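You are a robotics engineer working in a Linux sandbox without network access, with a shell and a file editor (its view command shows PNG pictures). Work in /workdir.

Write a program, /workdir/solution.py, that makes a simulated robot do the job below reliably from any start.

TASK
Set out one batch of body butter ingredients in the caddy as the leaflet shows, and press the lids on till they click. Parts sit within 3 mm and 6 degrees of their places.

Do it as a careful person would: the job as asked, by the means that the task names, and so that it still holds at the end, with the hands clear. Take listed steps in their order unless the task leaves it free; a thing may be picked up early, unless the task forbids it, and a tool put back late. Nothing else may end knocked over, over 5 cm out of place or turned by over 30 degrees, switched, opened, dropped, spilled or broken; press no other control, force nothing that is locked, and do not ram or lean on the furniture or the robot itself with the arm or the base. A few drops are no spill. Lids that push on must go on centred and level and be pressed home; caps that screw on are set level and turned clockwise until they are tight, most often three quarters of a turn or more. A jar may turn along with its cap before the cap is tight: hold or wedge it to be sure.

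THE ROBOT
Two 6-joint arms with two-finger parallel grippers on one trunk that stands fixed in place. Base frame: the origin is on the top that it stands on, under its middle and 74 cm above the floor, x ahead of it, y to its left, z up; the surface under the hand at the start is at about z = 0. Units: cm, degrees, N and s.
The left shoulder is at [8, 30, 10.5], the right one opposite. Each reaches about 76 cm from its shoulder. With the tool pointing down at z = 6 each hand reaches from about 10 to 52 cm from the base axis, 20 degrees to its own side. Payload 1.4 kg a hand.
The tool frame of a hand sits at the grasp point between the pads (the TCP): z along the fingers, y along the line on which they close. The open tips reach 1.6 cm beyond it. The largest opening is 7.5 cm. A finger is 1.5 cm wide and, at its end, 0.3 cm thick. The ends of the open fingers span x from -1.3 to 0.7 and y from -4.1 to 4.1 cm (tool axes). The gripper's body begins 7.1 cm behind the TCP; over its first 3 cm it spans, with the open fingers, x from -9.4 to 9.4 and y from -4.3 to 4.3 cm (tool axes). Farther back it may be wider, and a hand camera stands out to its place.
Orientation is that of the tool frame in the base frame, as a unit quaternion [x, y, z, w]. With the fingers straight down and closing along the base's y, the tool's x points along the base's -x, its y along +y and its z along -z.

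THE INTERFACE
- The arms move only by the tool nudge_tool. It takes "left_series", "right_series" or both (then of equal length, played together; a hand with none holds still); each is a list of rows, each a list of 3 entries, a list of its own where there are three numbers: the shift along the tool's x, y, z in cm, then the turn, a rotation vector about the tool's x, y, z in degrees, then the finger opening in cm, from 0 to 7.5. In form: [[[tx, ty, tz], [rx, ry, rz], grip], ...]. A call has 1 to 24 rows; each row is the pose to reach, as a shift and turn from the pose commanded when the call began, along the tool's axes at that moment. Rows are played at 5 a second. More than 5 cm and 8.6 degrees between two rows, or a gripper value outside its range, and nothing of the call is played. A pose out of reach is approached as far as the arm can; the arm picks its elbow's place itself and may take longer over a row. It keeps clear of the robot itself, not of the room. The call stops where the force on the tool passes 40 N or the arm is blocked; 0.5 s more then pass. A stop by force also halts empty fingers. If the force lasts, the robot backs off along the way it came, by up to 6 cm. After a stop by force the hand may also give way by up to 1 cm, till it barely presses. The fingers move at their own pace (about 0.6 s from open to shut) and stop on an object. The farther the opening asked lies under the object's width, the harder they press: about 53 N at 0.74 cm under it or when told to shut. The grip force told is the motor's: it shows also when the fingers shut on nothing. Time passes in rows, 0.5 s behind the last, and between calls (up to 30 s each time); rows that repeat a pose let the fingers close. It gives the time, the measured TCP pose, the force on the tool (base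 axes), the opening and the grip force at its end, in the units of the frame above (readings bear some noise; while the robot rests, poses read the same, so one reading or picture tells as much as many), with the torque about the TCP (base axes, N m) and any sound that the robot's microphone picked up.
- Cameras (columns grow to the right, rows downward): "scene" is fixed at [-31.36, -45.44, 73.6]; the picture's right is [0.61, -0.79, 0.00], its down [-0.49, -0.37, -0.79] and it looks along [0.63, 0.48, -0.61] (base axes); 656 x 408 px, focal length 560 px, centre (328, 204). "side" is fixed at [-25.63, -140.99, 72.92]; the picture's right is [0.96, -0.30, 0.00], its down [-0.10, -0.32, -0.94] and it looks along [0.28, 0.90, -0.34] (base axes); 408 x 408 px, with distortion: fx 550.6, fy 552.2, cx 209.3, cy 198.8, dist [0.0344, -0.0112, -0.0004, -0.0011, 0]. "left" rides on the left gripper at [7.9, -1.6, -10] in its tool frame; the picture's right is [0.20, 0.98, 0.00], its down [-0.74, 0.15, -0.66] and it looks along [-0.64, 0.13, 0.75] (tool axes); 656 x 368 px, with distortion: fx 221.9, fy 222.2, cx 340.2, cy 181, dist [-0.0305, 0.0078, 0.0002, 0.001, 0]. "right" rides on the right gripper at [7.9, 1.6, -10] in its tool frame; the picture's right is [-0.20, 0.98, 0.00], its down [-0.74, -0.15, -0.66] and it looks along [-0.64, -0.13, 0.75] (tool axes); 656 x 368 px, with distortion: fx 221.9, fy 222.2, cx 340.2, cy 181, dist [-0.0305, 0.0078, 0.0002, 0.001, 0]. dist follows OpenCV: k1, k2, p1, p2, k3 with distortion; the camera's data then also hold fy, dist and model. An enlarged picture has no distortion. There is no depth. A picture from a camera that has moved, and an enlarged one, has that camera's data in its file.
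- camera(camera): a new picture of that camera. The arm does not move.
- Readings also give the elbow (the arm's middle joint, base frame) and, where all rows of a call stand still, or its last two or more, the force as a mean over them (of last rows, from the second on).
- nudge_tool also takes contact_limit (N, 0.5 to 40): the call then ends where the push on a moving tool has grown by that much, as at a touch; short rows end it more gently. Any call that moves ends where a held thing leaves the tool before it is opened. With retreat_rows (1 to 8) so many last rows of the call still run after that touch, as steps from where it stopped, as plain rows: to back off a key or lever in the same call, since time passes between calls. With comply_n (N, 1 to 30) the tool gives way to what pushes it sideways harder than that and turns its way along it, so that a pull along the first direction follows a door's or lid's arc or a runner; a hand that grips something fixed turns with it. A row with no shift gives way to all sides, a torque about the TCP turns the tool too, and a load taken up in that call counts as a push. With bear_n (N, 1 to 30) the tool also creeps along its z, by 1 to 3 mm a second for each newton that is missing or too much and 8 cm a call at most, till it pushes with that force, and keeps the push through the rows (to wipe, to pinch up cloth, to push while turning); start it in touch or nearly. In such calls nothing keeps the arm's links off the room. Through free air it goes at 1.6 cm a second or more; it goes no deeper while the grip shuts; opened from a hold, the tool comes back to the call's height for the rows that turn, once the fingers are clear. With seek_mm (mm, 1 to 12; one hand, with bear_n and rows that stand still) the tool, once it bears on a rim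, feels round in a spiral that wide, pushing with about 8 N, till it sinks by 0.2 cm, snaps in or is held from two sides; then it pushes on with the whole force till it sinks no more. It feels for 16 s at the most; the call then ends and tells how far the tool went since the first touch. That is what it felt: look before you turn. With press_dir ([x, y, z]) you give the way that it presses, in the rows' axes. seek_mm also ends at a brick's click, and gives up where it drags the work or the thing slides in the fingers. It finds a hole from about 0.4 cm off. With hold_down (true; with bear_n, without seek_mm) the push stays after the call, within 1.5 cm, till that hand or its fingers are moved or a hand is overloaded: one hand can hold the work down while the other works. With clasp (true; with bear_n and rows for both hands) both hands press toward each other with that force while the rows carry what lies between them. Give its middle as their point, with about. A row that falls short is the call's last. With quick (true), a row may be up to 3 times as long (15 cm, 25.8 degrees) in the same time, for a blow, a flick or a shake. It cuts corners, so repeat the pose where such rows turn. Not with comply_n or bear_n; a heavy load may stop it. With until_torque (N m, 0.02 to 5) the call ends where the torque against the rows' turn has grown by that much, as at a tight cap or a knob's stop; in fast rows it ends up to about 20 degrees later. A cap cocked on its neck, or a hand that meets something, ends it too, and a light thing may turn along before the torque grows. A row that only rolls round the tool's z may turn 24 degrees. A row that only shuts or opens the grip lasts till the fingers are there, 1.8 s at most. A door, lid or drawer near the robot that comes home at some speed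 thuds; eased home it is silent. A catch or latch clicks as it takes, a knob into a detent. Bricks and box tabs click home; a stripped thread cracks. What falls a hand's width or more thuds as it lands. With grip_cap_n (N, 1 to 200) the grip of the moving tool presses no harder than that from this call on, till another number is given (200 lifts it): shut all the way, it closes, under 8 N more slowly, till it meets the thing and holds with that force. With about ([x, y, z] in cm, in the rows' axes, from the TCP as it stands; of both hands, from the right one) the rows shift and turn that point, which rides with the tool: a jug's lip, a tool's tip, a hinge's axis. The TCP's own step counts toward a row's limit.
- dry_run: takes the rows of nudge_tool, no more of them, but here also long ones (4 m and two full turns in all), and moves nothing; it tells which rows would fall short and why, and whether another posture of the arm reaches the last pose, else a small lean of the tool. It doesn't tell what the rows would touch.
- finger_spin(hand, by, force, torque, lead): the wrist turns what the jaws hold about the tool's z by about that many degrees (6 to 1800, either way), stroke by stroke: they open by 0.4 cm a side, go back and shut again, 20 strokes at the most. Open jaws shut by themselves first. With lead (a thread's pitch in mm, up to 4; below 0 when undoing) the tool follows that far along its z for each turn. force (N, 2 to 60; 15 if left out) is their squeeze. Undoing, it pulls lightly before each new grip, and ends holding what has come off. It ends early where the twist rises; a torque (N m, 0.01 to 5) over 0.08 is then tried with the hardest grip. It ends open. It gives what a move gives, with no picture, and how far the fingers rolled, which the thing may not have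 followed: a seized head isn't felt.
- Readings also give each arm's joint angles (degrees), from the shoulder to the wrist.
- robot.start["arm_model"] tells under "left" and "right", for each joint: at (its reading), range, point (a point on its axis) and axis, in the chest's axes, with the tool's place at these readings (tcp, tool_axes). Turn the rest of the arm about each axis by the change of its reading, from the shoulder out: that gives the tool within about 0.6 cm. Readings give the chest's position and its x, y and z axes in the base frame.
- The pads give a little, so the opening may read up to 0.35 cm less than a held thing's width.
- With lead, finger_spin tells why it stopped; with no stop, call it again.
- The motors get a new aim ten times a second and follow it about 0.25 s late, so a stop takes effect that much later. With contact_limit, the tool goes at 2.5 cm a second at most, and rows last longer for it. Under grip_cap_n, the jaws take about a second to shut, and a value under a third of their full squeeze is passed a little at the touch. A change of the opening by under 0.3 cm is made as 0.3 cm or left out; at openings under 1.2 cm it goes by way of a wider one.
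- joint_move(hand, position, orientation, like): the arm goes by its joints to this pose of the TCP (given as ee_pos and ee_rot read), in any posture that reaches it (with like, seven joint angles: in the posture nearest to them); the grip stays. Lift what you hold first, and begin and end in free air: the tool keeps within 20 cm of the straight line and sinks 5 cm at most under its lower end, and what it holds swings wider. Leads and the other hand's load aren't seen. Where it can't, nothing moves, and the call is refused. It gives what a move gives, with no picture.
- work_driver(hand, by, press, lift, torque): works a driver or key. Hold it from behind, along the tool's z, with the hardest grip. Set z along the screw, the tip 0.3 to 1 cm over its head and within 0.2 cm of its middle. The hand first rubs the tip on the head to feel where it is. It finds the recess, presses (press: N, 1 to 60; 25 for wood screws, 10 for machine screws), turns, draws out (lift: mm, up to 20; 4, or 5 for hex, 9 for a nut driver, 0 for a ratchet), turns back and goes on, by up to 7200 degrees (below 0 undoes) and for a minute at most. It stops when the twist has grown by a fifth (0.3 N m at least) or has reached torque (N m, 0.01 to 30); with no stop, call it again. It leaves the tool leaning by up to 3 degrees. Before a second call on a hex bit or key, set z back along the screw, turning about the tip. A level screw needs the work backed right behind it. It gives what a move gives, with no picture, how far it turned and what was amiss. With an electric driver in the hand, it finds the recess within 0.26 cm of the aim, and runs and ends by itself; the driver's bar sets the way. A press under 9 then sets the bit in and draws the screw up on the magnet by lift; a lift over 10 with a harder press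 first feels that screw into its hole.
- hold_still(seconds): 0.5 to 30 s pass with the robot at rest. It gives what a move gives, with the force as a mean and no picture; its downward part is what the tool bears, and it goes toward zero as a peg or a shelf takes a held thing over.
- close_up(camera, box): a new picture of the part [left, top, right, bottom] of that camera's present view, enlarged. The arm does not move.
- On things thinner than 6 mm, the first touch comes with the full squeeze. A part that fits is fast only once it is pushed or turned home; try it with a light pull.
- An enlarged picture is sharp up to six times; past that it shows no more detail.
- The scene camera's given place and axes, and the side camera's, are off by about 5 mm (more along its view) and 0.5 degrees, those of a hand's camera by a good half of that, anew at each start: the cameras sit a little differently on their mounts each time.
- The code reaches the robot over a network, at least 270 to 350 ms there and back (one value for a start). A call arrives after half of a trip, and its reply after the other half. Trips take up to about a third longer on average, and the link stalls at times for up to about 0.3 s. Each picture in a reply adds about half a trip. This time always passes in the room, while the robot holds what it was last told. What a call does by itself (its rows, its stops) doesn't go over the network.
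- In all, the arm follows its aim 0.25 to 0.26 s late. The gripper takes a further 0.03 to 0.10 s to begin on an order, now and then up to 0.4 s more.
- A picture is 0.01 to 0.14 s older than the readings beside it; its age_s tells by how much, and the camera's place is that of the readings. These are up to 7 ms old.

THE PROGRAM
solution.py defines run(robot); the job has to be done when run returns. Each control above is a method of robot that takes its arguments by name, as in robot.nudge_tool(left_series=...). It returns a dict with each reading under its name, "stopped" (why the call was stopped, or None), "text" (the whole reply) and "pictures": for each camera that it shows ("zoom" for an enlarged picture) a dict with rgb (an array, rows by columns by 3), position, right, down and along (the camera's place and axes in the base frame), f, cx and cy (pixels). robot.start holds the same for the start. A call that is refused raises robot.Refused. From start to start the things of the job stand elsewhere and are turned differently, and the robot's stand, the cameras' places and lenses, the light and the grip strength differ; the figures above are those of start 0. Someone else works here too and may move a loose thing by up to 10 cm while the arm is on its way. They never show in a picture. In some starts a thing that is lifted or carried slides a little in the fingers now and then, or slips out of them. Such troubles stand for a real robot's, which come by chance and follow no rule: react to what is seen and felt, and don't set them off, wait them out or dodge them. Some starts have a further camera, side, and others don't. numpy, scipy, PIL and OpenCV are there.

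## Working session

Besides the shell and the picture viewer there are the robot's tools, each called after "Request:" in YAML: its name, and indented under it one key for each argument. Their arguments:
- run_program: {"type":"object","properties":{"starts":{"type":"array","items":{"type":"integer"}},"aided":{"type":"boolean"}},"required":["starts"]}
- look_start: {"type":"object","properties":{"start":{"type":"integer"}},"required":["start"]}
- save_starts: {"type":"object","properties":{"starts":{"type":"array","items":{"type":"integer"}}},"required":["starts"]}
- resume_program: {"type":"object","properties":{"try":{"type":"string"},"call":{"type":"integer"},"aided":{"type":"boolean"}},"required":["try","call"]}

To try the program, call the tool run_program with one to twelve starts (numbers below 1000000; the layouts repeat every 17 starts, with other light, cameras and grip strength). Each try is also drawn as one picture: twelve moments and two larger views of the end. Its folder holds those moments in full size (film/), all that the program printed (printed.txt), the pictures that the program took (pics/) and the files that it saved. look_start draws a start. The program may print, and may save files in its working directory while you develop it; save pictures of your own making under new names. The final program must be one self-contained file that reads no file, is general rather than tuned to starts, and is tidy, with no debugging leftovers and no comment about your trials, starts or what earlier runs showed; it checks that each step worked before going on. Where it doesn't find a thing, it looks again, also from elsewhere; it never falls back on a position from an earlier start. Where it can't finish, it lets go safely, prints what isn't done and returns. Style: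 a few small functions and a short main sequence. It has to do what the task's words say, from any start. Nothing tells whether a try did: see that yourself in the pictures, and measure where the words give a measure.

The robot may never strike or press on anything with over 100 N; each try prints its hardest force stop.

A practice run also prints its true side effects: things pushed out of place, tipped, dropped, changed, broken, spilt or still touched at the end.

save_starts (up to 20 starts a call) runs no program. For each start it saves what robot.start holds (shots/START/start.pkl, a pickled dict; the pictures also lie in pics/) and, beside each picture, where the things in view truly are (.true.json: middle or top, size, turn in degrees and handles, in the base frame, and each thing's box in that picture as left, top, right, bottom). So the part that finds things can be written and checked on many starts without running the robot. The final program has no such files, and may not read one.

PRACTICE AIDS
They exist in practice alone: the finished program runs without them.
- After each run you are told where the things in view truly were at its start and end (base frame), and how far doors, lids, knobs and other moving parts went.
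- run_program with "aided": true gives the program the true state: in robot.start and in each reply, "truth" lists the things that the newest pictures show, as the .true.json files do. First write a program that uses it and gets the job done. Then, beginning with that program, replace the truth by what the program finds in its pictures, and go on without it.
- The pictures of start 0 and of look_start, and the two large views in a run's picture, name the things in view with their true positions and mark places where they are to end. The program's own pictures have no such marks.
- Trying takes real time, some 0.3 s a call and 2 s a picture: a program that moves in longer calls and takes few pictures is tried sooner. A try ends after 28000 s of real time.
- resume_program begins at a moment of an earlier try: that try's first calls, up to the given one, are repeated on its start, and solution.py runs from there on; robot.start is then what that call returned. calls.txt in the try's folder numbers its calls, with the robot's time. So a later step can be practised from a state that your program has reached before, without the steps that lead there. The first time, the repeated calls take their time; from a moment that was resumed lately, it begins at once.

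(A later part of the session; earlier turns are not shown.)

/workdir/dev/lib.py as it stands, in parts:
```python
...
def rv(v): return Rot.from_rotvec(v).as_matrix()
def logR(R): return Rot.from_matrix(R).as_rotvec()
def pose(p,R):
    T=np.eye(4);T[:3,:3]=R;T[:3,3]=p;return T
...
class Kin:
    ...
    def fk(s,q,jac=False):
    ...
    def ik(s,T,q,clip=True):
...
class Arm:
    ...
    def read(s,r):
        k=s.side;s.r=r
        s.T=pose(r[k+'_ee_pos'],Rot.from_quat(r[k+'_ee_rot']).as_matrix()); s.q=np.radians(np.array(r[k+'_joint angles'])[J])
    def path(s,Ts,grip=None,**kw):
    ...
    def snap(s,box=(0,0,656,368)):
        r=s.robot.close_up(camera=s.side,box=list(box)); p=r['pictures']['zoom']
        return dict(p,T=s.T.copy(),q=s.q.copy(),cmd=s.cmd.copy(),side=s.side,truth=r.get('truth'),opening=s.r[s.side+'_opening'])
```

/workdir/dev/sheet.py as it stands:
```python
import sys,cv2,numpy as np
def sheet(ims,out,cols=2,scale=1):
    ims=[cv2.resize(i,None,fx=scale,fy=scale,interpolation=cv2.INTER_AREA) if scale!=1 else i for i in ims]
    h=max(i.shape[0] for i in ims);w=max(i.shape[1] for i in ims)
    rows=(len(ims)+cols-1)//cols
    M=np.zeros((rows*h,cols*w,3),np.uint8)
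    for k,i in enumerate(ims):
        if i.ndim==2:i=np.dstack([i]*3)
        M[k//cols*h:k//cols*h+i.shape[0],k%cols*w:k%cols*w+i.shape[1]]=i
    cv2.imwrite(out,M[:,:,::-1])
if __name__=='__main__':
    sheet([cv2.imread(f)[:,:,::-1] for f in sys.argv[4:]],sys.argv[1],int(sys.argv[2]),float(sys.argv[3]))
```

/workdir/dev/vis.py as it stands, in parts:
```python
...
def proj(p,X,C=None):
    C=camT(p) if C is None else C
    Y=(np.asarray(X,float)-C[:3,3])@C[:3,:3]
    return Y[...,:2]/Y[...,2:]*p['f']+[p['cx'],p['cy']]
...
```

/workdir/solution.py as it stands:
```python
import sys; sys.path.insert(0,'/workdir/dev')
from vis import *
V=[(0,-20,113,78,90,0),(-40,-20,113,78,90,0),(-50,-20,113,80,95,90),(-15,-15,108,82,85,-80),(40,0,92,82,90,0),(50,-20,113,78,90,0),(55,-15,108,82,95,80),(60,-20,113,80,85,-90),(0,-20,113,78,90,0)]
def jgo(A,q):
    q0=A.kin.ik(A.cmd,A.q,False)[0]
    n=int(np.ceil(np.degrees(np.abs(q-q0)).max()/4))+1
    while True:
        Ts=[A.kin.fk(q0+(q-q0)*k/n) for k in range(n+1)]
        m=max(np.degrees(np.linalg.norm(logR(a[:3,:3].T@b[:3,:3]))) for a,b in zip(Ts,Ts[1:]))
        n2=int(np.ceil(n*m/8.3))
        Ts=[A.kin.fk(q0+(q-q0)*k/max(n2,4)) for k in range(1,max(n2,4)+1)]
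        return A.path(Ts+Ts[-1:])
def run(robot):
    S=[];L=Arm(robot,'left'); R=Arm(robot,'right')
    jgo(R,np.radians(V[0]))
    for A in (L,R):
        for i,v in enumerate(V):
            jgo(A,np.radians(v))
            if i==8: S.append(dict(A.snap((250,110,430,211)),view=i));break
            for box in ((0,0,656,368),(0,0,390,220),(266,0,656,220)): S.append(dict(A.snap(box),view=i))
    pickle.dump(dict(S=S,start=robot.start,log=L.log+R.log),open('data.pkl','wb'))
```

Request:
run_program:
  starts: [102,103,104,105,106,107,108,109,110]

```text
start 102: the program crashed; ended at 23 s after 19 calls; force stops 0; side effects: none; picture: runs/008_start102/film.png
truly, at the start (base frame, cm): ingredient caddy middle [35.6, 19.0, 2.3], turned -90.0 degrees; small glass pot middle [45.2, -1.4, 2.9], turned -88.0 degrees; small glass pot middle [33.6, -0.5, 2.9], turned -90.0 degrees; small glass pot middle [9.7, -8.3, 1.9], turned -28.0 degrees; beeswax disc middle [38.1, 45.8, 1.8], turned 1.0 degrees; shea butter disc middle [44.1, 39.0, 1.8], turned -90.0 degrees; shea butter disc middle [28.9, 51.3, 1.8], turned -21.0 degrees; coconut oil disc middle [16.8, 41.8, 1.8], turned 47.0 degrees; coconut oil disc middle [31.9, 44.5, 1.8], turned -113.0 degrees; lavender vial middle [18.4, 5.9, 4.5], turned -25.0 degrees; tea tree vial middle [24.7, 19.4, 4.5], turned -176.0 degrees; pot lid middle [43.6, -13.9, 1.7], turned -103.0 degrees; pot lid middle [33.6, -9.3, 1.7], turned -90.0 degrees; pot lid middle [25.5, -0.5, 1.7], turned -29.0 degrees; cocoa butter disc middle [36.6, 39.0, 1.8], turned -90.0 degrees; guest towel middle [29.6, -30.3, 1.9], its own corners [[24.0, -19.4, 0.3], [22.4, -33.2, 1.9], [18.6, -41.2, 0.7], [31.4, -20.6, 5.0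]], 33% lying open
truly, at the end (base frame, cm): ingredient caddy middle [35.6, 19.0, 2.3], turned -90.0 degrees; small glass pot middle [45.2, -1.4, 2.9], turned -88.0 degrees; small glass pot middle [33.6, -0.5, 2.9], turned -90.0 degrees; small glass pot middle [9.7, -8.3, 1.9], turned -28.0 degrees; beeswax disc middle [38.1, 45.8, 1.8], turned 1.0 degrees; shea butter disc middle [44.1, 39.0, 1.8], turned -90.0 degrees; shea butter disc middle [28.9, 51.3, 1.8], turned -21.0 degrees; coconut oil disc middle [16.8, 41.8, 1.8], turned 47.0 degrees; coconut oil disc middle [31.9, 44.5, 1.8], turned -113.0 degrees; lavender vial middle [18.4, 5.9, 4.5], turned -25.0 degrees; tea tree vial middle [24.7, 19.4, 4.5], turned -176.0 degrees; pot lid middle [43.6, -13.9, 1.7], turned -103.0 degrees; pot lid middle [33.6, -9.3, 1.7], turned -90.0 degrees; pot lid middle [25.5, -0.5, 1.7], turned -29.0 degrees; guest towel middle [29.6, -30.3, 1.9], its own corners [[24.0, -19.4, 0.3], [22.4, -33.2, 1.9], [18.6, -41.2, 0.7], [31.4, -20.6, 5.0]], 33% lying open; clove vial middle [21.6, 27.5, 4.5], turned -90.0 degrees
Traceback (most recent call last):
  File "solution.py", line 18, in run
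    jgo(A,np.radians(v))
    ~~~^^^^^^^^^^^^^^^^^
  File "solution.py", line 12, in jgo
    return A.path(Ts+Ts[-1:])
           ~~~~~~^^^^^^^^^^^^
  File "/workdir/dev/lib.py", line 50, in path
    r=s.robot.nudge_tool(**{s.side+'_series':rows},**kw);s.read(r);s.cmd=part[-1].copy()
Refused: row 1 steps farther than a row can; nothing moved

start 103: the program crashed; ended at 24 s after 19 calls; force stops 0; side effects: none; picture: runs/008_start103/film.png
truly, at the start (base frame, cm): ingredient caddy middle [35.6, -1.0, 2.3], turned -90.0 degrees; small glass pot middle [42.6, -20.5, 2.9], turned -90.0 degrees; small glass pot middle [33.6, -20.5, 2.9], turned -90.0 degrees; small glass pot middle [15.7, -22.5, 2.7], turned 86.0 degrees; beeswax disc middle [29.0, 16.2, 1.8], turned -139.0 degrees; shea butter disc middle [44.1, 19.0, 1.8], turned -90.0 degrees; shea butter disc middle [29.1, 26.5, 1.8], turned -90.0 degrees; coconut oil disc middle [15.4, 18.6, 1.4], turned -114.0 degrees; coconut oil disc middle [36.7, 28.1, 1.8], turned 22.0 degrees; lavender vial middle [17.2, -12.8, 4.5], turned -122.0 degrees; tea tree vial middle [25.3, 0.0, 4.5], turned 124.0 degrees; pot lid middle [49.0, -31.0, 1.5], turned 13.0 degrees; pot lid middle [39.3, -31.1, 1.7], turned -58.0 degrees; pot lid middle [24.5, -31.2, 1.7], turned -111.0 degrees; cocoa butter disc middle [44.1, 26.5, 1.8], turned -90.0 degrees; cocoa butter disc middle [36.6, 19.0, 1.8], turned -90.0 degrees
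truly, at the end (base frame, cm): ingredient caddy middle [35.6, -1.0, 2.3], turned -90.0 degrees; small glass pot middle [42.6, -20.5, 2.9], turned -90.0 degrees; small glass pot middle [33.6, -20.5, 2.9], turned -90.0 degrees; small glass pot middle [15.7, -22.5, 2.7], turned 86.0 degrees; beeswax disc middle [29.0, 16.2, 1.8], turned -139.0 degrees; shea butter disc middle [44.1, 19.0, 1.8], turned -90.0 degrees; shea butter disc middle [29.1, 26.5, 1.8], turned -90.0 degrees; coconut oil disc middle [15.4, 18.6, 1.4], turned -114.0 degrees; coconut oil disc middle [36.7, 28.1, 1.8], turned 22.0 degrees; lavender vial middle [17.2, -12.8, 4.5], turned -122.0 degrees; tea tree vial middle [25.3, 0.0, 4.5], turned 124.0 degrees; pot lid middle [49.0, -31.0, 1.5], turned 13.0 degrees; pot lid middle [39.3, -31.1, 1.7], turned -58.0 degrees; pot lid middle [24.5, -31.2, 1.7], turned -111.0 degrees; guest towel middle [29.6, -50.3, 1.9], its own corners [[24.0, -39.4, 0.3], [22.4, -53.2, 1.9], [18.6, -61.2, 0.7], [31.4, -40.6, 5.0]], 33% lying open; cocoa butter disc middle [44.1, 26.5, 1.8], turned -90.0 degrees
Traceback (most recent call last):
  File "solution.py", line 18, in run
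    jgo(A,np.radians(v))
    ~~~^^^^^^^^^^^^^^^^^
  File "solution.py", line 12, in jgo
    return A.path(Ts+Ts[-1:])
           ~~~~~~^^^^^^^^^^^^
  File "/workdir/dev/lib.py", line 50, in path
    r=s.robot.nudge_tool(**{s.side+'_series':rows},**kw);s.read(r);s.cmd=part[-1].copy()
Refused: row 1 steps farther than a row can; nothing moved

start 104: the program crashed; ended at 22 s after 19 calls; force stops 0; side effects: none; picture: runs/008_start104/film.png
truly, at the start (base frame, cm): ingredient caddy middle [35.6, -1.0, 2.3], turned -90.0 degrees; small glass pot middle [42.6, -20.5, 2.9], turned -90.0 degrees; small glass pot middle [33.6, -20.5, 2.9], turned -90.0 degrees; small glass pot middle [10.1, -17.8, 1.9], turned 91.0 degrees; beeswax disc middle [28.6, 20.5, 1.8], turned 83.0 degrees; shea butter disc middle [43.2, 19.3, 1.8], turned 33.0 degrees; shea butter disc middle [30.3, 27.9, 1.8], turned -101.0 degrees; coconut oil disc middle [10.4, 13.0, 0.8], turned 42.0 degrees; coconut oil disc middle [36.6, 26.5, 1.8], turned -90.0 degrees; lavender vial middle [24.0, -12.6, 4.5], turned -32.0 degrees; tea tree vial middle [10.7, -9.7, 3.5], turned 57.0 degrees; pot lid middle [48.2, -33.6, 1.3], turned 124.0 degrees; pot lid middle [33.6, -29.3, 1.7], turned -90.0 degrees; pot lid middle [26.3, -33.7, 1.7], turned -79.0 degrees; cocoa butter disc middle [44.1, 26.5, 1.8], turned -90.0 degrees; cocoa butter disc middle [36.6, 19.0, 1.8], turned -90.0 degrees
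truly, at the end (base frame, cm): ingredient caddy middle [35.6, -1.0, 2.3], turned -90.0 degrees; small glass pot middle [42.6, -20.5, 2.9], turned -90.0 degrees; small glass pot middle [33.6, -20.5, 2.9], turned -90.0 degrees; small glass pot middle [10.1, -17.8, 1.9], turned 91.0 degrees; beeswax disc middle [28.6, 20.5, 1.8], turned 83.0 degrees; shea butter disc middle [43.2, 19.3, 1.8], turned 33.0 degrees; shea butter disc middle [30.3, 27.9, 1.8], turned -101.0 degrees; coconut oil disc middle [10.4, 13.0, 0.8], turned 42.0 degrees; coconut oil disc middle [36.6, 26.5, 1.8], turned -90.0 degrees; lavender vial middle [24.0, -12.6, 4.5], turned -32.0 degrees; tea tree vial middle [10.7, -9.7, 3.5], turned 57.0 degrees; pot lid middle [48.2, -33.6, 1.3], turned 124.0 degrees; pot lid middle [33.6, -29.3, 1.7], turned -90.0 degrees; pot lid middle [26.3, -33.7, 1.7], turned -79.0 degrees; guest towel middle [29.6, -50.3, 1.9], its own corners [[24.0, -39.4, 0.3], [22.4, -53.2, 1.9], [18.6, -61.2, 0.7], [31.4, -40.6, 5.0]], 33% lying open; cocoa butter disc middle [44.1, 26.5, 1.8], turned -90.0 degrees
Traceback (most recent call last):
  File "solution.py", line 18, in run
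    jgo(A,np.radians(v))
    ~~~^^^^^^^^^^^^^^^^^
  File "solution.py", line 12, in jgo
    return A.path(Ts+Ts[-1:])
           ~~~~~~^^^^^^^^^^^^
  File "/workdir/dev/lib.py", line 50, in path
    r=s.robot.nudge_tool(**{s.side+'_series':rows},**kw);s.read(r);s.cmd=part[-1].copy()
Refused: row 1 steps farther than a row can; nothing moved

start 105: the program crashed; ended at 23 s after 19 calls; force stops 0; side effects: none; picture: runs/008_start105/film.png
truly, at the start (base frame, cm): ingredient caddy middle [36.8, 1.4, 2.3], turned 92.0 degrees; small glass pot middle [42.6, -20.5, 2.9], turned -90.0 degrees; small glass pot middle [34.3, -18.2, 2.9], turned 23.0 degrees; small glass pot middle [24.4, -33.2, 2.9], turned 16.0 degrees; beeswax disc middle [36.2, 32.8, 1.4], turned -177.0 degrees; shea butter disc middle [41.9, 18.4, 1.8], turned 107.0 degrees; shea butter disc middle [29.9, 32.5, 1.6], turned 91.0 degrees; coconut oil disc middle [18.3, 21.8, 1.8], turned 30.0 degrees; coconut oil disc middle [29.0, 22.2, 1.8], turned 26.0 degrees; lavender vial middle [17.6, -11.8, 4.5], turned 126.0 degrees; tea tree vial middle [23.0, -2.1, 4.5], turned -13.0 degrees; pot lid middle [44.7, -27.6, 1.7], turned -178.0 degrees; pot lid middle [35.5, -29.3, 1.7], turned 150.0 degrees; pot lid middle [17.4, -22.0, 1.7], turned -42.0 degrees; cocoa butter disc middle [44.1, 26.5, 1.8], turned -90.0 degrees; cocoa butter disc middle [36.6, 19.0, 1.8], turned -90.0 degrees
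truly, at the end (base frame, cm): ingredient caddy middle [36.8, 1.4, 2.3], turned 92.0 degrees; small glass pot middle [42.6, -20.5, 2.9], turned -90.0 degrees; small glass pot middle [34.3, -18.2, 2.9], turned 23.0 degrees; small glass pot middle [24.4, -33.2, 2.9], turned 16.0 degrees; beeswax disc middle [36.2, 32.8, 1.4], turned -177.0 degrees; shea butter disc middle [41.9, 18.4, 1.8], turned 107.0 degrees; shea butter disc middle [29.9, 32.5, 1.6], turned 91.0 degrees; coconut oil disc middle [18.3, 21.8, 1.8], turned 30.0 degrees; coconut oil disc middle [29.0, 22.2, 1.8], turned 26.0 degrees; lavender vial middle [17.6, -11.8, 4.5], turned 126.0 degrees; tea tree vial middle [23.0, -2.1, 4.5], turned -13.0 degrees; pot lid middle [44.7, -27.6, 1.7], turned -178.0 degrees; pot lid middle [35.5, -29.3, 1.7], turned 150.0 degrees; pot lid middle [17.4, -22.0, 1.7], turned -42.0 degrees; guest towel middle [29.6, -50.3, 1.9], its own corners [[24.0, -39.4, 0.3], [22.4, -53.2, 1.9], [18.6, -61.2, 0.7], [31.4, -40.6, 5.0]], 33% lying open; cocoa butter disc middle [44.1, 26.5, 1.8], turned -90.0 degrees
Traceback (most recent call last):
  File "solution.py", line 18, in run
    jgo(A,np.radians(v))
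    ~~~^^^^^^^^^^^^^^^^^
  File "solution.py", line 12, in jgo
    return A.path(Ts+Ts[-1:])
           ~~~~~~^^^^^^^^^^^^
  File "/workdir/dev/lib.py", line 50, in path
    r=s.robot.nudge_tool(**{s.side+'_series':rows},**kw);s.read(r);s.cmd=part[-1].copy()
Refused: row 1 steps farther than a row can; nothing moved

start 106: the program crashed; ended at 2 s after 2 calls; force stops 0; side effects: none; picture: runs/008_start106/film.png
truly, at the start (base frame, cm): ingredient caddy middle [35.6, 29.0, 2.3], turned -90.0 degrees; small glass pot middle [44.5, 8.6, 2.9], turned -157.0 degrees; small glass pot middle [33.6, 9.5, 2.9], turned -90.0 degrees; small glass pot middle [15.4, 6.3, 2.6], turned -56.0 degrees; beeswax disc middle [43.8, 63.1, 1.3], turned -23.0 degrees; shea butter disc middle [44.1, 49.0, 1.8], turned -90.0 degrees; shea butter disc middle [30.6, 55.9, 1.8], turned -177.0 degrees; coconut oil disc middle [10.5, 50.7, 0.8], turned 179.0 degrees; coconut oil disc middle [28.7, 49.4, 1.8], turned -93.0 degrees; lavender vial middle [13.1, 20.3, 1.5], turned -88.0 degrees; tea tree vial middle [12.7, 15.5, 1.5], turned 85.0 degrees; pot lid middle [45.6, -4.7, 1.5], turned -58.0 degrees; pot lid middle [35.2, -1.9, 1.7], turned -76.0 degrees; pot lid middle [26.7, 6.4, 1.7], turned -174.0 degrees; guest towel middle [29.6, -20.3, 1.9], its own corners [[24.0, -9.4, 0.3], [22.4, -23.2, 1.9], [18.6, -31.2, 0.7], [31.4, -10.6, 5.0]], 33% lying open; clove vial middle [21.6, 37.5, 4.5], turned -90.0 degrees
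truly, at the end (base frame, cm): ingredient caddy middle [35.6, 29.0, 2.3], turned -90.0 degrees; small glass pot middle [44.5, 8.6, 2.9], turned -157.0 degrees; small glass pot middle [33.6, 9.5, 2.9], turned -90.0 degrees; small glass pot middle [15.4, 6.3, 2.6], turned -56.0 degrees; beeswax disc middle [43.8, 63.1, 1.3], turned -23.0 degrees; shea butter disc middle [44.1, 49.0, 1.8], turned -90.0 degrees; shea butter disc middle [30.6, 55.9, 1.8], turned -177.0 degrees; coconut oil disc middle [10.5, 50.7, 0.8], turned 179.0 degrees; coconut oil disc middle [28.7, 49.4, 1.8], turned -93.0 degrees; lavender vial middle [13.1, 20.3, 1.5], turned -88.0 degrees; tea tree vial middle [12.7, 15.5, 1.5], turned 85.0 degrees; pot lid middle [45.6, -4.7, 1.5], turned -58.0 degrees; pot lid middle [35.2, -1.9, 1.7], turned -76.0 degrees; pot lid middle [26.7, 6.4, 1.7], turned -174.0 degrees; guest towel middle [29.6, -20.3, 1.9], its own corners [[24.0, -9.4, 0.3], [22.4, -23.2, 1.9], [18.6, -31.2, 0.7], [31.4, -10.6, 5.0]], 33% lying open; clove vial middle [21.6, 37.5, 4.5], turned -90.0 degrees
Traceback (most recent call last):
  File "solution.py", line 18, in run
    jgo(A,np.radians(v))
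    ~~~^^^^^^^^^^^^^^^^^
  File "solution.py", line 12, in jgo
    return A.path(Ts+Ts[-1:])
           ~~~~~~^^^^^^^^^^^^
  File "/workdir/dev/lib.py", line 50, in path
    r=s.robot.nudge_tool(**{s.side+'_series':rows},**kw);s.read(r);s.cmd=part[-1].copy()
Refused: row 1 steps farther than a row can; nothing moved

start 107: the program crashed; ended at 22 s after 19 calls; force stops 0; side effects: none; picture: runs/008_start107/film.png
truly, at the start (base frame, cm): ingredient caddy middle [35.6, 1.1, 2.3], turned 68.0 degrees; small glass pot middle [43.0, -22.2, 2.9], turned -43.0 degrees; small glass pot middle [36.1, -17.9, 2.9], turned -179.0 degrees; small glass pot middle [14.8, -22.7, 2.5], turned 127.0 degrees; beeswax disc middle [32.0, 25.1, 1.8], turned 126.0 degrees; shea butter disc middle [43.8, 20.7, 1.8], turned 84.0 degrees; shea butter disc middle [41.7, 31.8, 1.8], turned 110.0 degrees; coconut oil disc middle [19.0, 12.8, 1.8], turned -180.0 degrees; coconut oil disc middle [35.0, 31.4, 1.8], turned 85.0 degrees; lavender vial middle [9.6, -13.2, 3.5], turned 141.0 degrees; tea tree vial middle [17.1, -12.4, 4.5], turned 85.0 degrees; pot lid middle [43.3, -34.6, 1.5], turned -136.0 degrees; pot lid middle [32.4, -33.7, 1.7], turned -142.0 degrees; pot lid middle [28.3, -22.1, 1.7], turned 108.0 degrees; cocoa butter disc middle [44.1, 26.5, 1.8], turned -90.0 degrees; cocoa butter disc middle [36.6, 19.0, 1.8], turned -90.0 degrees
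truly, at the end (base frame, cm): ingredient caddy middle [35.6, 1.1, 2.3], turned 68.0 degrees; small glass pot middle [43.0, -22.2, 2.9], turned -43.0 degrees; small glass pot middle [36.1, -17.9, 2.9], turned -179.0 degrees; small glass pot middle [14.8, -22.7, 2.5], turned 127.0 degrees; beeswax disc middle [32.0, 25.1, 1.8], turned 126.0 degrees; shea butter disc middle [43.8, 20.7, 1.8], turned 84.0 degrees; shea butter disc middle [41.7, 31.8, 1.8], turned 110.0 degrees; coconut oil disc middle [19.0, 12.8, 1.8], turned -180.0 degrees; coconut oil disc middle [35.0, 31.4, 1.8], turned 85.0 degrees; lavender vial middle [9.6, -13.2, 3.5], turned 141.0 degrees; tea tree vial middle [17.1, -12.4, 4.5], turned 85.0 degrees; pot lid middle [43.3, -34.6, 1.5], turned -136.0 degrees; pot lid middle [32.4, -33.7, 1.7], turned -142.0 degrees; pot lid middle [28.3, -22.1, 1.7], turned 108.0 degrees; guest towel middle [29.6, -50.3, 1.9], its own corners [[24.0, -39.4, 0.3], [22.4, -53.2, 1.9], [18.6, -61.2, 0.7], [31.4, -40.6, 5.0]], 33% lying open; cocoa butter disc middle [44.1, 26.5, 1.8], turned -90.0 degrees
Traceback (most recent call last):
  File "solution.py", line 18, in run
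    jgo(A,np.radians(v))
    ~~~^^^^^^^^^^^^^^^^^
  File "solution.py", line 12, in jgo
    return A.path(Ts+Ts[-1:])
           ~~~~~~^^^^^^^^^^^^
  File "/workdir/dev/lib.py", line 50, in path
    r=s.robot.nudge_tool(**{s.side+'_series':rows},**kw);s.read(r);s.cmd=part[-1].copy()
Refused: row 1 steps farther than a row can; nothing moved

start 108: the program crashed; ended at 21 s after 19 calls; force stops 0; side effects: none; picture: runs/008_start108/film.png
truly, at the start (base frame, cm): ingredient caddy middle [35.6, -1.0, 2.3], turned -90.0 degrees; small glass pot middle [45.6, -18.2, 2.9], turned 90.0 degrees; small glass pot middle [33.6, -18.5, 2.9], turned 176.0 degrees; small glass pot middle [24.1, -22.9, 2.9], turned 127.0 degrees; beeswax disc middle [29.1, 19.0, 1.8], turned -90.0 degrees; shea butter disc middle [46.4, 3.6, 1.8], turned 174.0 degrees; shea butter disc middle [29.1, 31.0, 1.8], turned 8.0 degrees; coconut oil disc middle [8.4, 15.3, 0.8], turned 86.0 degrees; coconut oil disc middle [31.3, 25.1, 1.8], turned -53.0 degrees; lavender vial middle [10.8, -13.6, 1.5], turned 89.0 degrees; tea tree vial middle [22.0, -12.9, 4.5], turned 39.0 degrees; pot lid middle [46.3, -34.5, 1.4], turned 43.0 degrees; pot lid middle [32.6, -26.4, 1.7], turned 12.0 degrees; pot lid middle [16.5, -33.7, 1.3], turned -150.0 degrees; cocoa butter disc middle [44.1, 26.5, 1.8], turned -90.0 degrees; cocoa butter disc middle [36.6, 19.0, 1.8], turned -90.0 degrees
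truly, at the end (base frame, cm): ingredient caddy middle [35.6, -1.0, 2.3], turned -90.0 degrees; small glass pot middle [45.6, -18.2, 2.9], turned 90.0 degrees; small glass pot middle [33.6, -18.5, 2.9], turned 176.0 degrees; small glass pot middle [24.1, -22.9, 2.9], turned 127.0 degrees; beeswax disc middle [29.1, 19.0, 1.8], turned -90.0 degrees; shea butter disc middle [46.4, 3.6, 1.8], turned 174.0 degrees; shea butter disc middle [29.1, 31.0, 1.8], turned 8.0 degrees; coconut oil disc middle [8.4, 15.3, 0.8], turned 86.0 degrees; coconut oil disc middle [31.3, 25.1, 1.8], turned -53.0 degrees; lavender vial middle [10.8, -13.6, 1.5], turned 89.0 degrees; tea tree vial middle [22.0, -12.9, 4.5], turned 39.0 degrees; pot lid middle [46.3, -34.5, 1.4], turned 43.0 degrees; pot lid middle [32.6, -26.4, 1.7], turned 12.0 degrees; pot lid middle [16.5, -33.7, 1.3], turned -150.0 degrees; guest towel middle [29.6, -50.3, 1.9], its own corners [[24.0, -39.4, 0.3], [22.4, -53.2, 1.9], [18.6, -61.2, 0.7], [31.4, -40.6, 5.0]], 33% lying open; cocoa butter disc middle [44.1, 26.5, 1.8], turned -90.0 degrees
Traceback (most recent call last):
  File "solution.py", line 18, in run
    jgo(A,np.radians(v))
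    ~~~^^^^^^^^^^^^^^^^^
  File "solution.py", line 12, in jgo
    return A.path(Ts+Ts[-1:])
           ~~~~~~^^^^^^^^^^^^
  File "/workdir/dev/lib.py", line 50, in path
    r=s.robot.nudge_tool(**{s.side+'_series':rows},**kw);s.read(r);s.cmd=part[-1].copy()
Refused: row 1 steps farther than a row can; nothing moved

start 109: the program crashed; ended at 23 s after 19 calls; force stops 0; side effects: none; picture: runs/008_start109/film.png
truly, at the start (base frame, cm): ingredient caddy middle [35.6, 9.0, 2.3], turned -90.0 degrees; small glass pot middle [41.9, -12.1, 2.9], turned 79.0 degrees; small glass pot middle [33.6, -10.5, 2.9], turned -90.0 degrees; small glass pot middle [15.1, -22.0, 2.5], turned -166.0 degrees; beeswax disc middle [29.1, 29.0, 1.8], turned -90.0 degrees; shea butter disc middle [44.1, 29.0, 1.8], turned -90.0 degrees; shea butter disc middle [28.6, 38.6, 1.8], turned 88.0 degrees; coconut oil disc middle [23.7, 24.9, 1.8], turned 18.0 degrees; coconut oil disc middle [36.9, 40.7, 1.8], turned -130.0 degrees; lavender vial middle [21.7, 12.7, 4.5], turned 104.0 degrees; tea tree vial middle [11.0, -1.8, 3.5], turned 59.0 degrees; pot lid middle [49.0, -20.2, 1.5], turned 30.0 degrees; pot lid middle [40.9, -23.0, 1.7], turned 174.0 degrees; pot lid middle [23.8, -9.0, 1.7], turned 10.0 degrees; cocoa butter disc middle [36.6, 29.0, 1.8], turned -90.0 degrees; cocoa butter disc middle [44.1, 36.5, 1.8], turned -90.0 degrees
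truly, at the end (base frame, cm): ingredient caddy middle [35.6, 9.0, 2.3], turned -90.0 degrees; small glass pot middle [41.9, -12.1, 2.9], turned 79.0 degrees; small glass pot middle [33.6, -10.5, 2.9], turned -90.0 degrees; small glass pot middle [15.1, -22.0, 2.5], turned -166.0 degrees; beeswax disc middle [29.1, 29.0, 1.8], turned -90.0 degrees; shea butter disc middle [44.1, 29.0, 1.8], turned -90.0 degrees; shea butter disc middle [28.6, 38.6, 1.8], turned 88.0 degrees; coconut oil disc middle [23.7, 24.9, 1.8], turned 18.0 degrees; coconut oil disc middle [36.9, 40.7, 1.8], turned -130.0 degrees; lavender vial middle [21.7, 12.7, 4.5], turned 104.0 degrees; tea tree vial middle [11.0, -1.8, 3.5], turned 59.0 degrees; pot lid middle [49.0, -20.2, 1.5], turned 30.0 degrees; pot lid middle [40.9, -23.0, 1.7], turned 174.0 degrees; pot lid middle [23.8, -9.0, 1.7], turned 10.0 degrees; guest towel middle [29.6, -40.3, 1.9], its own corners [[24.0, -29.4, 0.3], [22.4, -43.2, 1.9], [18.6, -51.2, 0.7], [31.4, -30.6, 5.0]], 33% lying open; cocoa butter disc middle [36.6, 29.0, 1.8], turned -90.0 degrees
Traceback (most recent call last):
  File "solution.py", line 18, in run
    jgo(A,np.radians(v))
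    ~~~^^^^^^^^^^^^^^^^^
  File "solution.py", line 12, in jgo
    return A.path(Ts+Ts[-1:])
           ~~~~~~^^^^^^^^^^^^
  File "/workdir/dev/lib.py", line 50, in path
    r=s.robot.nudge_tool(**{s.side+'_series':rows},**kw);s.read(r);s.cmd=part[-1].copy()
Refused: row 1 steps farther than a row can; nothing moved

start 110: the program crashed; ended at 24 s after 19 calls; force stops 0; side effects: none; picture: runs/008_start110/film.png
truly, at the start (base frame, cm): ingredient caddy middle [35.6, -1.0, 2.3], turned -90.0 degrees; small glass pot middle [41.9, -18.9, 2.9], turned -156.0 degrees; small glass pot middle [32.0, -18.5, 2.9], turned -18.0 degrees; small glass pot middle [24.0, -25.0, 2.9], turned -94.0 degrees; beeswax disc middle [29.1, 19.0, 1.8], turned -90.0 degrees; shea butter disc middle [44.7, 17.2, 1.8], turned -40.0 degrees; shea butter disc middle [29.1, 26.5, 1.8], turned -90.0 degrees; coconut oil disc middle [20.0, 19.5, 1.8], turned 24.0 degrees; coconut oil disc middle [36.6, 31.3, 1.8], turned -93.0 degrees; lavender vial middle [10.9, -14.9, 3.5], turned -106.0 degrees; tea tree vial middle [9.9, -5.1, 3.5], turned 95.0 degrees; pot lid middle [47.3, -29.8, 1.7], turned -84.0 degrees; pot lid middle [38.6, -28.8, 1.7], turned 55.0 degrees; pot lid middle [16.7, -33.0, 1.4], turned 135.0 degrees; cocoa butter disc middle [44.1, 26.5, 1.8], turned -90.0 degrees; cocoa butter disc middle [36.6, 19.0, 1.8], turned -90.0 degrees
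truly, at the end (base frame, cm): ingredient caddy middle [35.6, -1.0, 2.3], turned -90.0 degrees; small glass pot middle [41.9, -18.9, 2.9], turned -156.0 degrees; small glass pot middle [32.0, -18.5, 2.9], turned -18.0 degrees; small glass pot middle [24.0, -25.0, 2.9], turned -94.0 degrees; beeswax disc middle [29.1, 19.0, 1.8], turned -90.0 degrees; shea butter disc middle [44.7, 17.2, 1.8], turned -40.0 degrees; shea butter disc middle [29.1, 26.5, 1.8], turned -90.0 degrees; coconut oil disc middle [20.0, 19.5, 1.8], turned 24.0 degrees; coconut oil disc middle [36.6, 31.3, 1.8], turned -93.0 degrees; lavender vial middle [10.9, -14.9, 3.5], turned -106.0 degrees; tea tree vial middle [9.9, -5.1, 3.5], turned 95.0 degrees; pot lid middle [47.3, -29.8, 1.7], turned -84.0 degrees; pot lid middle [38.6, -28.8, 1.7], turned 55.0 degrees; pot lid middle [16.7, -33.0, 1.4], turned 135.0 degrees; guest towel middle [29.6, -50.3, 1.9], its own corners [[24.0, -39.4, 0.3], [22.4, -53.2, 1.9], [18.6, -61.2, 0.7], [31.4, -40.6, 5.0]], 33% lying open; cocoa butter disc middle [44.1, 26.5, 1.8], turned -90.0 degrees
Traceback (most recent call last):
  File "solution.py", line 18, in run
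    jgo(A,np.radians(v))
    ~~~^^^^^^^^^^^^^^^^^
  File "solution.py", line 12, in jgo
    return A.path(Ts+Ts[-1:])
           ~~~~~~^^^^^^^^^^^^
  File "/workdir/dev/lib.py", line 50, in path
    r=s.robot.nudge_tool(**{s.side+'_series':rows},**kw);s.read(r);s.cmd=part[-1].copy()
Refused: row 1 steps farther than a row can; nothing moved
```

```bash
cd /workdir; rm -rf runs/008*; cat >> dev/lib.py <<'E'
def pace(Ts,step=4.,turn=8.):
    c=np.r_[0,np.cumsum([max(np.linalg.norm(a[:3,3]-b[:3,3])/step,np.degrees(np.linalg.norm(logR(a[:3,:3].T@b[:3,:3])))/turn) for a,b in zip(Ts,Ts[1:])])]
    n=max(1,int(np.ceil(c[-1])));return np.interp(np.linspace(0,c[-1],n+1)[1:],c,np.linspace(0,1,len(Ts)))
def jgo(A,q,hold=1):
    q0=A.kin.ik(A.cmd,A.q,False)[0]
    u=pace([A.kin.fk(q0+(q-q0)*k) for k in np.linspace(0,1,40)],3.5,7)
    Ts=[A.kin.fk(q0+(q-q0)*k) for k in u]
    return A.path(Ts+Ts[-1:]*hold)
E
cat > dev/mock.py <<'E'
from vis import *
class Mock:
    class Refused(Exception):pass
    def __init__(s,n):
        s.start=pickle.load(open(f'/workdir/shots/{n%17}/start.pkl','rb'));s.r={k:v for k,v in s.start.items()};s.n=0;s.t=0
        s.T={k:pose(s.r[k+'_ee_pos'],Rot.from_quat(s.r[k+'_ee_rot']).as_matrix()) for k in('left','right')}
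        s.K={k:Kin(s.start,k) for k in s.T};s.q={k:s.K[k].q0 for k in s.T}
    def nudge_tool(s,**kw):
        for k in s.T:
            rows=kw.get(k+'_series')
            if not rows:continue
            assert len(rows)<=24;s.t+=len(rows)*.2+1
            pp=np.zeros(6)
            for r in rows:
                v=np.r_[r[0],r[1]];assert np.linalg.norm((v-pp)[:3])<=5 and np.linalg.norm((v-pp)[3:])<=8.6,(v,pp);pp=v
                T=s.T[k]@pose(v[:3],rv(np.radians(v[3:])));s.q[k],ok=s.K[k].ik(T,s.q[k]);assert ok,np.degrees(s.q[k])
            s.T[k]=T;s.r[k+'_ee_pos']=T[:3,3].tolist();s.r[k+'_ee_rot']=Rot.from_matrix(T[:3,:3]).as_quat().tolist()
            s.r[k+'_joint angles']=np.insert(np.degrees(s.q[k]),2,0).tolist();s.r[k+'_opening']=rows[-1][2]
        return dict(s.r)
    def hold_still(s,**kw):return dict(s.r)
    def close_up(s,camera,box):
        assert all(0<=b for b in box);return dict(pictures=dict(zoom=s.start['pictures'][camera]))
if __name__=='__main__':
    import runpy,sys
    os.chdir('/tmp')
    for n in sys.argv[1:]:
        m=Mock(int(n));runpy.run_path('/workdir/solution.py')['run'](m);print('ok',m.t)
E
python3 - <<'E'
s=open('/workdir/solution.py').read()
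s=s[:s.index('def jgo')]+s[s.index('def run'):]
open('/workdir/solution.py','w').write(s)
E
cd dev; python3 mock.py 0 4
```

```text
ok 77.79999999999998
ok 77.99999999999999
```

Request:
run_program:
  starts: [106]

```text
start 106: the program ran to its end; ended at 98 s after 73 calls; force stops 0; side effects: none; picture: runs/009_start106/film.png
truly, at the start (base frame, cm): ingredient caddy middle [35.6, 29.0, 2.3], turned -90.0 degrees; small glass pot middle [44.5, 8.6, 2.9], turned -157.0 degrees; small glass pot middle [33.6, 9.5, 2.9], turned -90.0 degrees; small glass pot middle [15.4, 6.3, 2.6], turned -56.0 degrees; beeswax disc middle [43.8, 63.1, 1.3], turned -23.0 degrees; shea butter disc middle [44.1, 49.0, 1.8], turned -90.0 degrees; shea butter disc middle [30.6, 55.9, 1.8], turned -177.0 degrees; coconut oil disc middle [10.5, 50.7, 0.8], turned 179.0 degrees; coconut oil disc middle [28.7, 49.4, 1.8], turned -93.0 degrees; lavender vial middle [13.1, 20.3, 1.5], turned -88.0 degrees; tea tree vial middle [12.7, 15.5, 1.5], turned 85.0 degrees; pot lid middle [45.6, -4.7, 1.5], turned -58.0 degrees; pot lid middle [35.2, -1.9, 1.7], turned -76.0 degrees; pot lid middle [26.7, 6.4, 1.7], turned -174.0 degrees; guest towel middle [29.6, -20.3, 1.9], its own corners [[24.0, -9.4, 0.3], [22.4, -23.2, 1.9], [18.6, -31.2, 0.7], [31.4, -10.6, 5.0]], 33% lying open; clove vial middle [21.6, 37.5, 4.5], turned -90.0 degrees
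truly, at the end (base frame, cm): ingredient caddy middle [35.6, 29.0, 2.3], turned -90.0 degrees; small glass pot middle [44.5, 8.6, 2.9], turned -157.0 degrees; small glass pot middle [33.6, 9.5, 2.9], turned -90.0 degrees; small glass pot middle [15.4, 6.3, 2.6], turned -56.0 degrees; beeswax disc middle [43.8, 63.1, 1.3], turned -23.0 degrees; shea butter disc middle [44.1, 49.0, 1.8], turned -90.0 degrees; shea butter disc middle [30.6, 55.9, 1.8], turned -177.0 degrees; coconut oil disc middle [10.5, 50.7, 0.8], turned 179.0 degrees; coconut oil disc middle [28.7, 49.4, 1.8], turned -93.0 degrees; lavender vial middle [13.1, 20.3, 1.5], turned -88.0 degrees; tea tree vial middle [12.7, 15.5, 1.5], turned 85.0 degrees; pot lid middle [45.6, -4.7, 1.5], turned -58.0 degrees; pot lid middle [35.2, -1.9, 1.7], turned -76.0 degrees; pot lid middle [26.7, 6.4, 1.7], turned -174.0 degrees; clove vial middle [21.6, 37.5, 4.5], turned -90.0 degrees; guest towel middle [29.6, -20.3, 1.9], its own corners [[24.0, -9.4, 0.3], [22.4, -23.2, 1.9], [18.6, -31.2, 0.7], [31.4, -10.6, 5.0]], 33% lying open
```

```bash
cd /workdir/dev; python3 - <<'E'
from vis import *
D=pickle.load(open('/workdir/runs/009_start106/data.pkl','rb'))
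S=[s for s in D['S'] if s['f']<300]
sheet([s['rgb'] for s in S[:8]+S[12:16]],'../v/a.png',3,.72)
E
```

```text
(no output)
```

View /workdir/v/a.png

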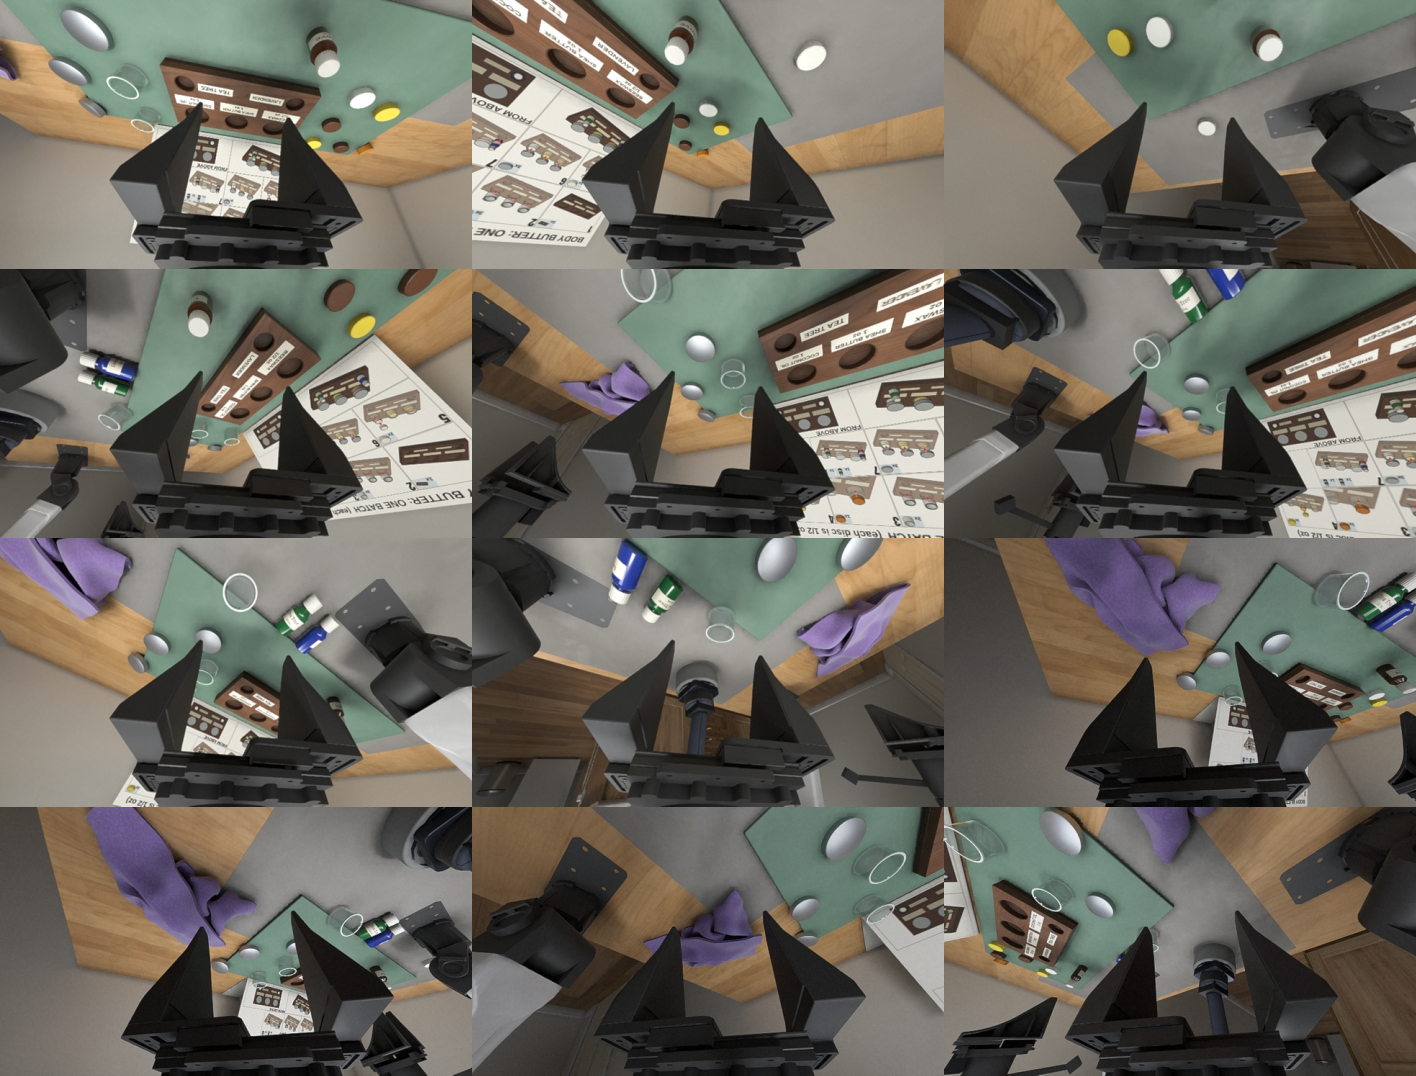

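```bash
cd /workdir; cat > solution.py <<'E'
import sys; sys.path.insert(0,'/workdir/dev')
from vis import *
V=[(0,-20,113,78,90,0),(-40,-20,113,78,90,0),(-50,-20,113,80,95,90),(-15,-15,108,82,85,-80),(-10,15,78,82,90,0),(35,18,74,82,90,0),(50,-20,113,78,90,0),(55,-15,108,82,95,80),(60,-20,113,80,85,-90),(-30,-25,118,78,90,0)]
def run(robot):
    S=[];L=Arm(robot,'left'); R=Arm(robot,'right');SC=[]
    jgo(R,np.radians(V[0]))
    for A in (L,R):
        for i,v in enumerate(V):
            jgo(A,np.radians(v))
            if i==9: S.append(dict(A.snap((250,110,430,211)),view=i));break
            for box in ((0,0,656,368),(0,0,390,220),(266,0,656,220)): S.append(dict(A.snap(box),view=i))
    sc=robot.start['pictures']['scene']
    SC.append(robot.camera(camera='scene')['pictures']['scene'])
    for P in ([20,-20,2],[40,-20,2],[20,10,2],[40,10,2],[20,40,2],[40,40,2]):
        u=np.clip(proj(sc,P),[120,75],[536,333])
        SC.append(robot.close_up(camera='scene',box=[int(u[0]-120),int(u[1]-75),int(u[0]+120),int(u[1]+75)])['pictures']['zoom'])
    pickle.dump(dict(S=S,SC=SC,start=robot.start,log=L.log+R.log),open('data.pkl','wb'))
E
cd dev; sed -i 's/^    def hold_still.*/&\n    def camera(s,camera):return dict(pictures=s.start["pictures"])/' mock.py; python3 mock.py 0 4
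```

```text
ok 89.4
ok 89.60000000000001
```

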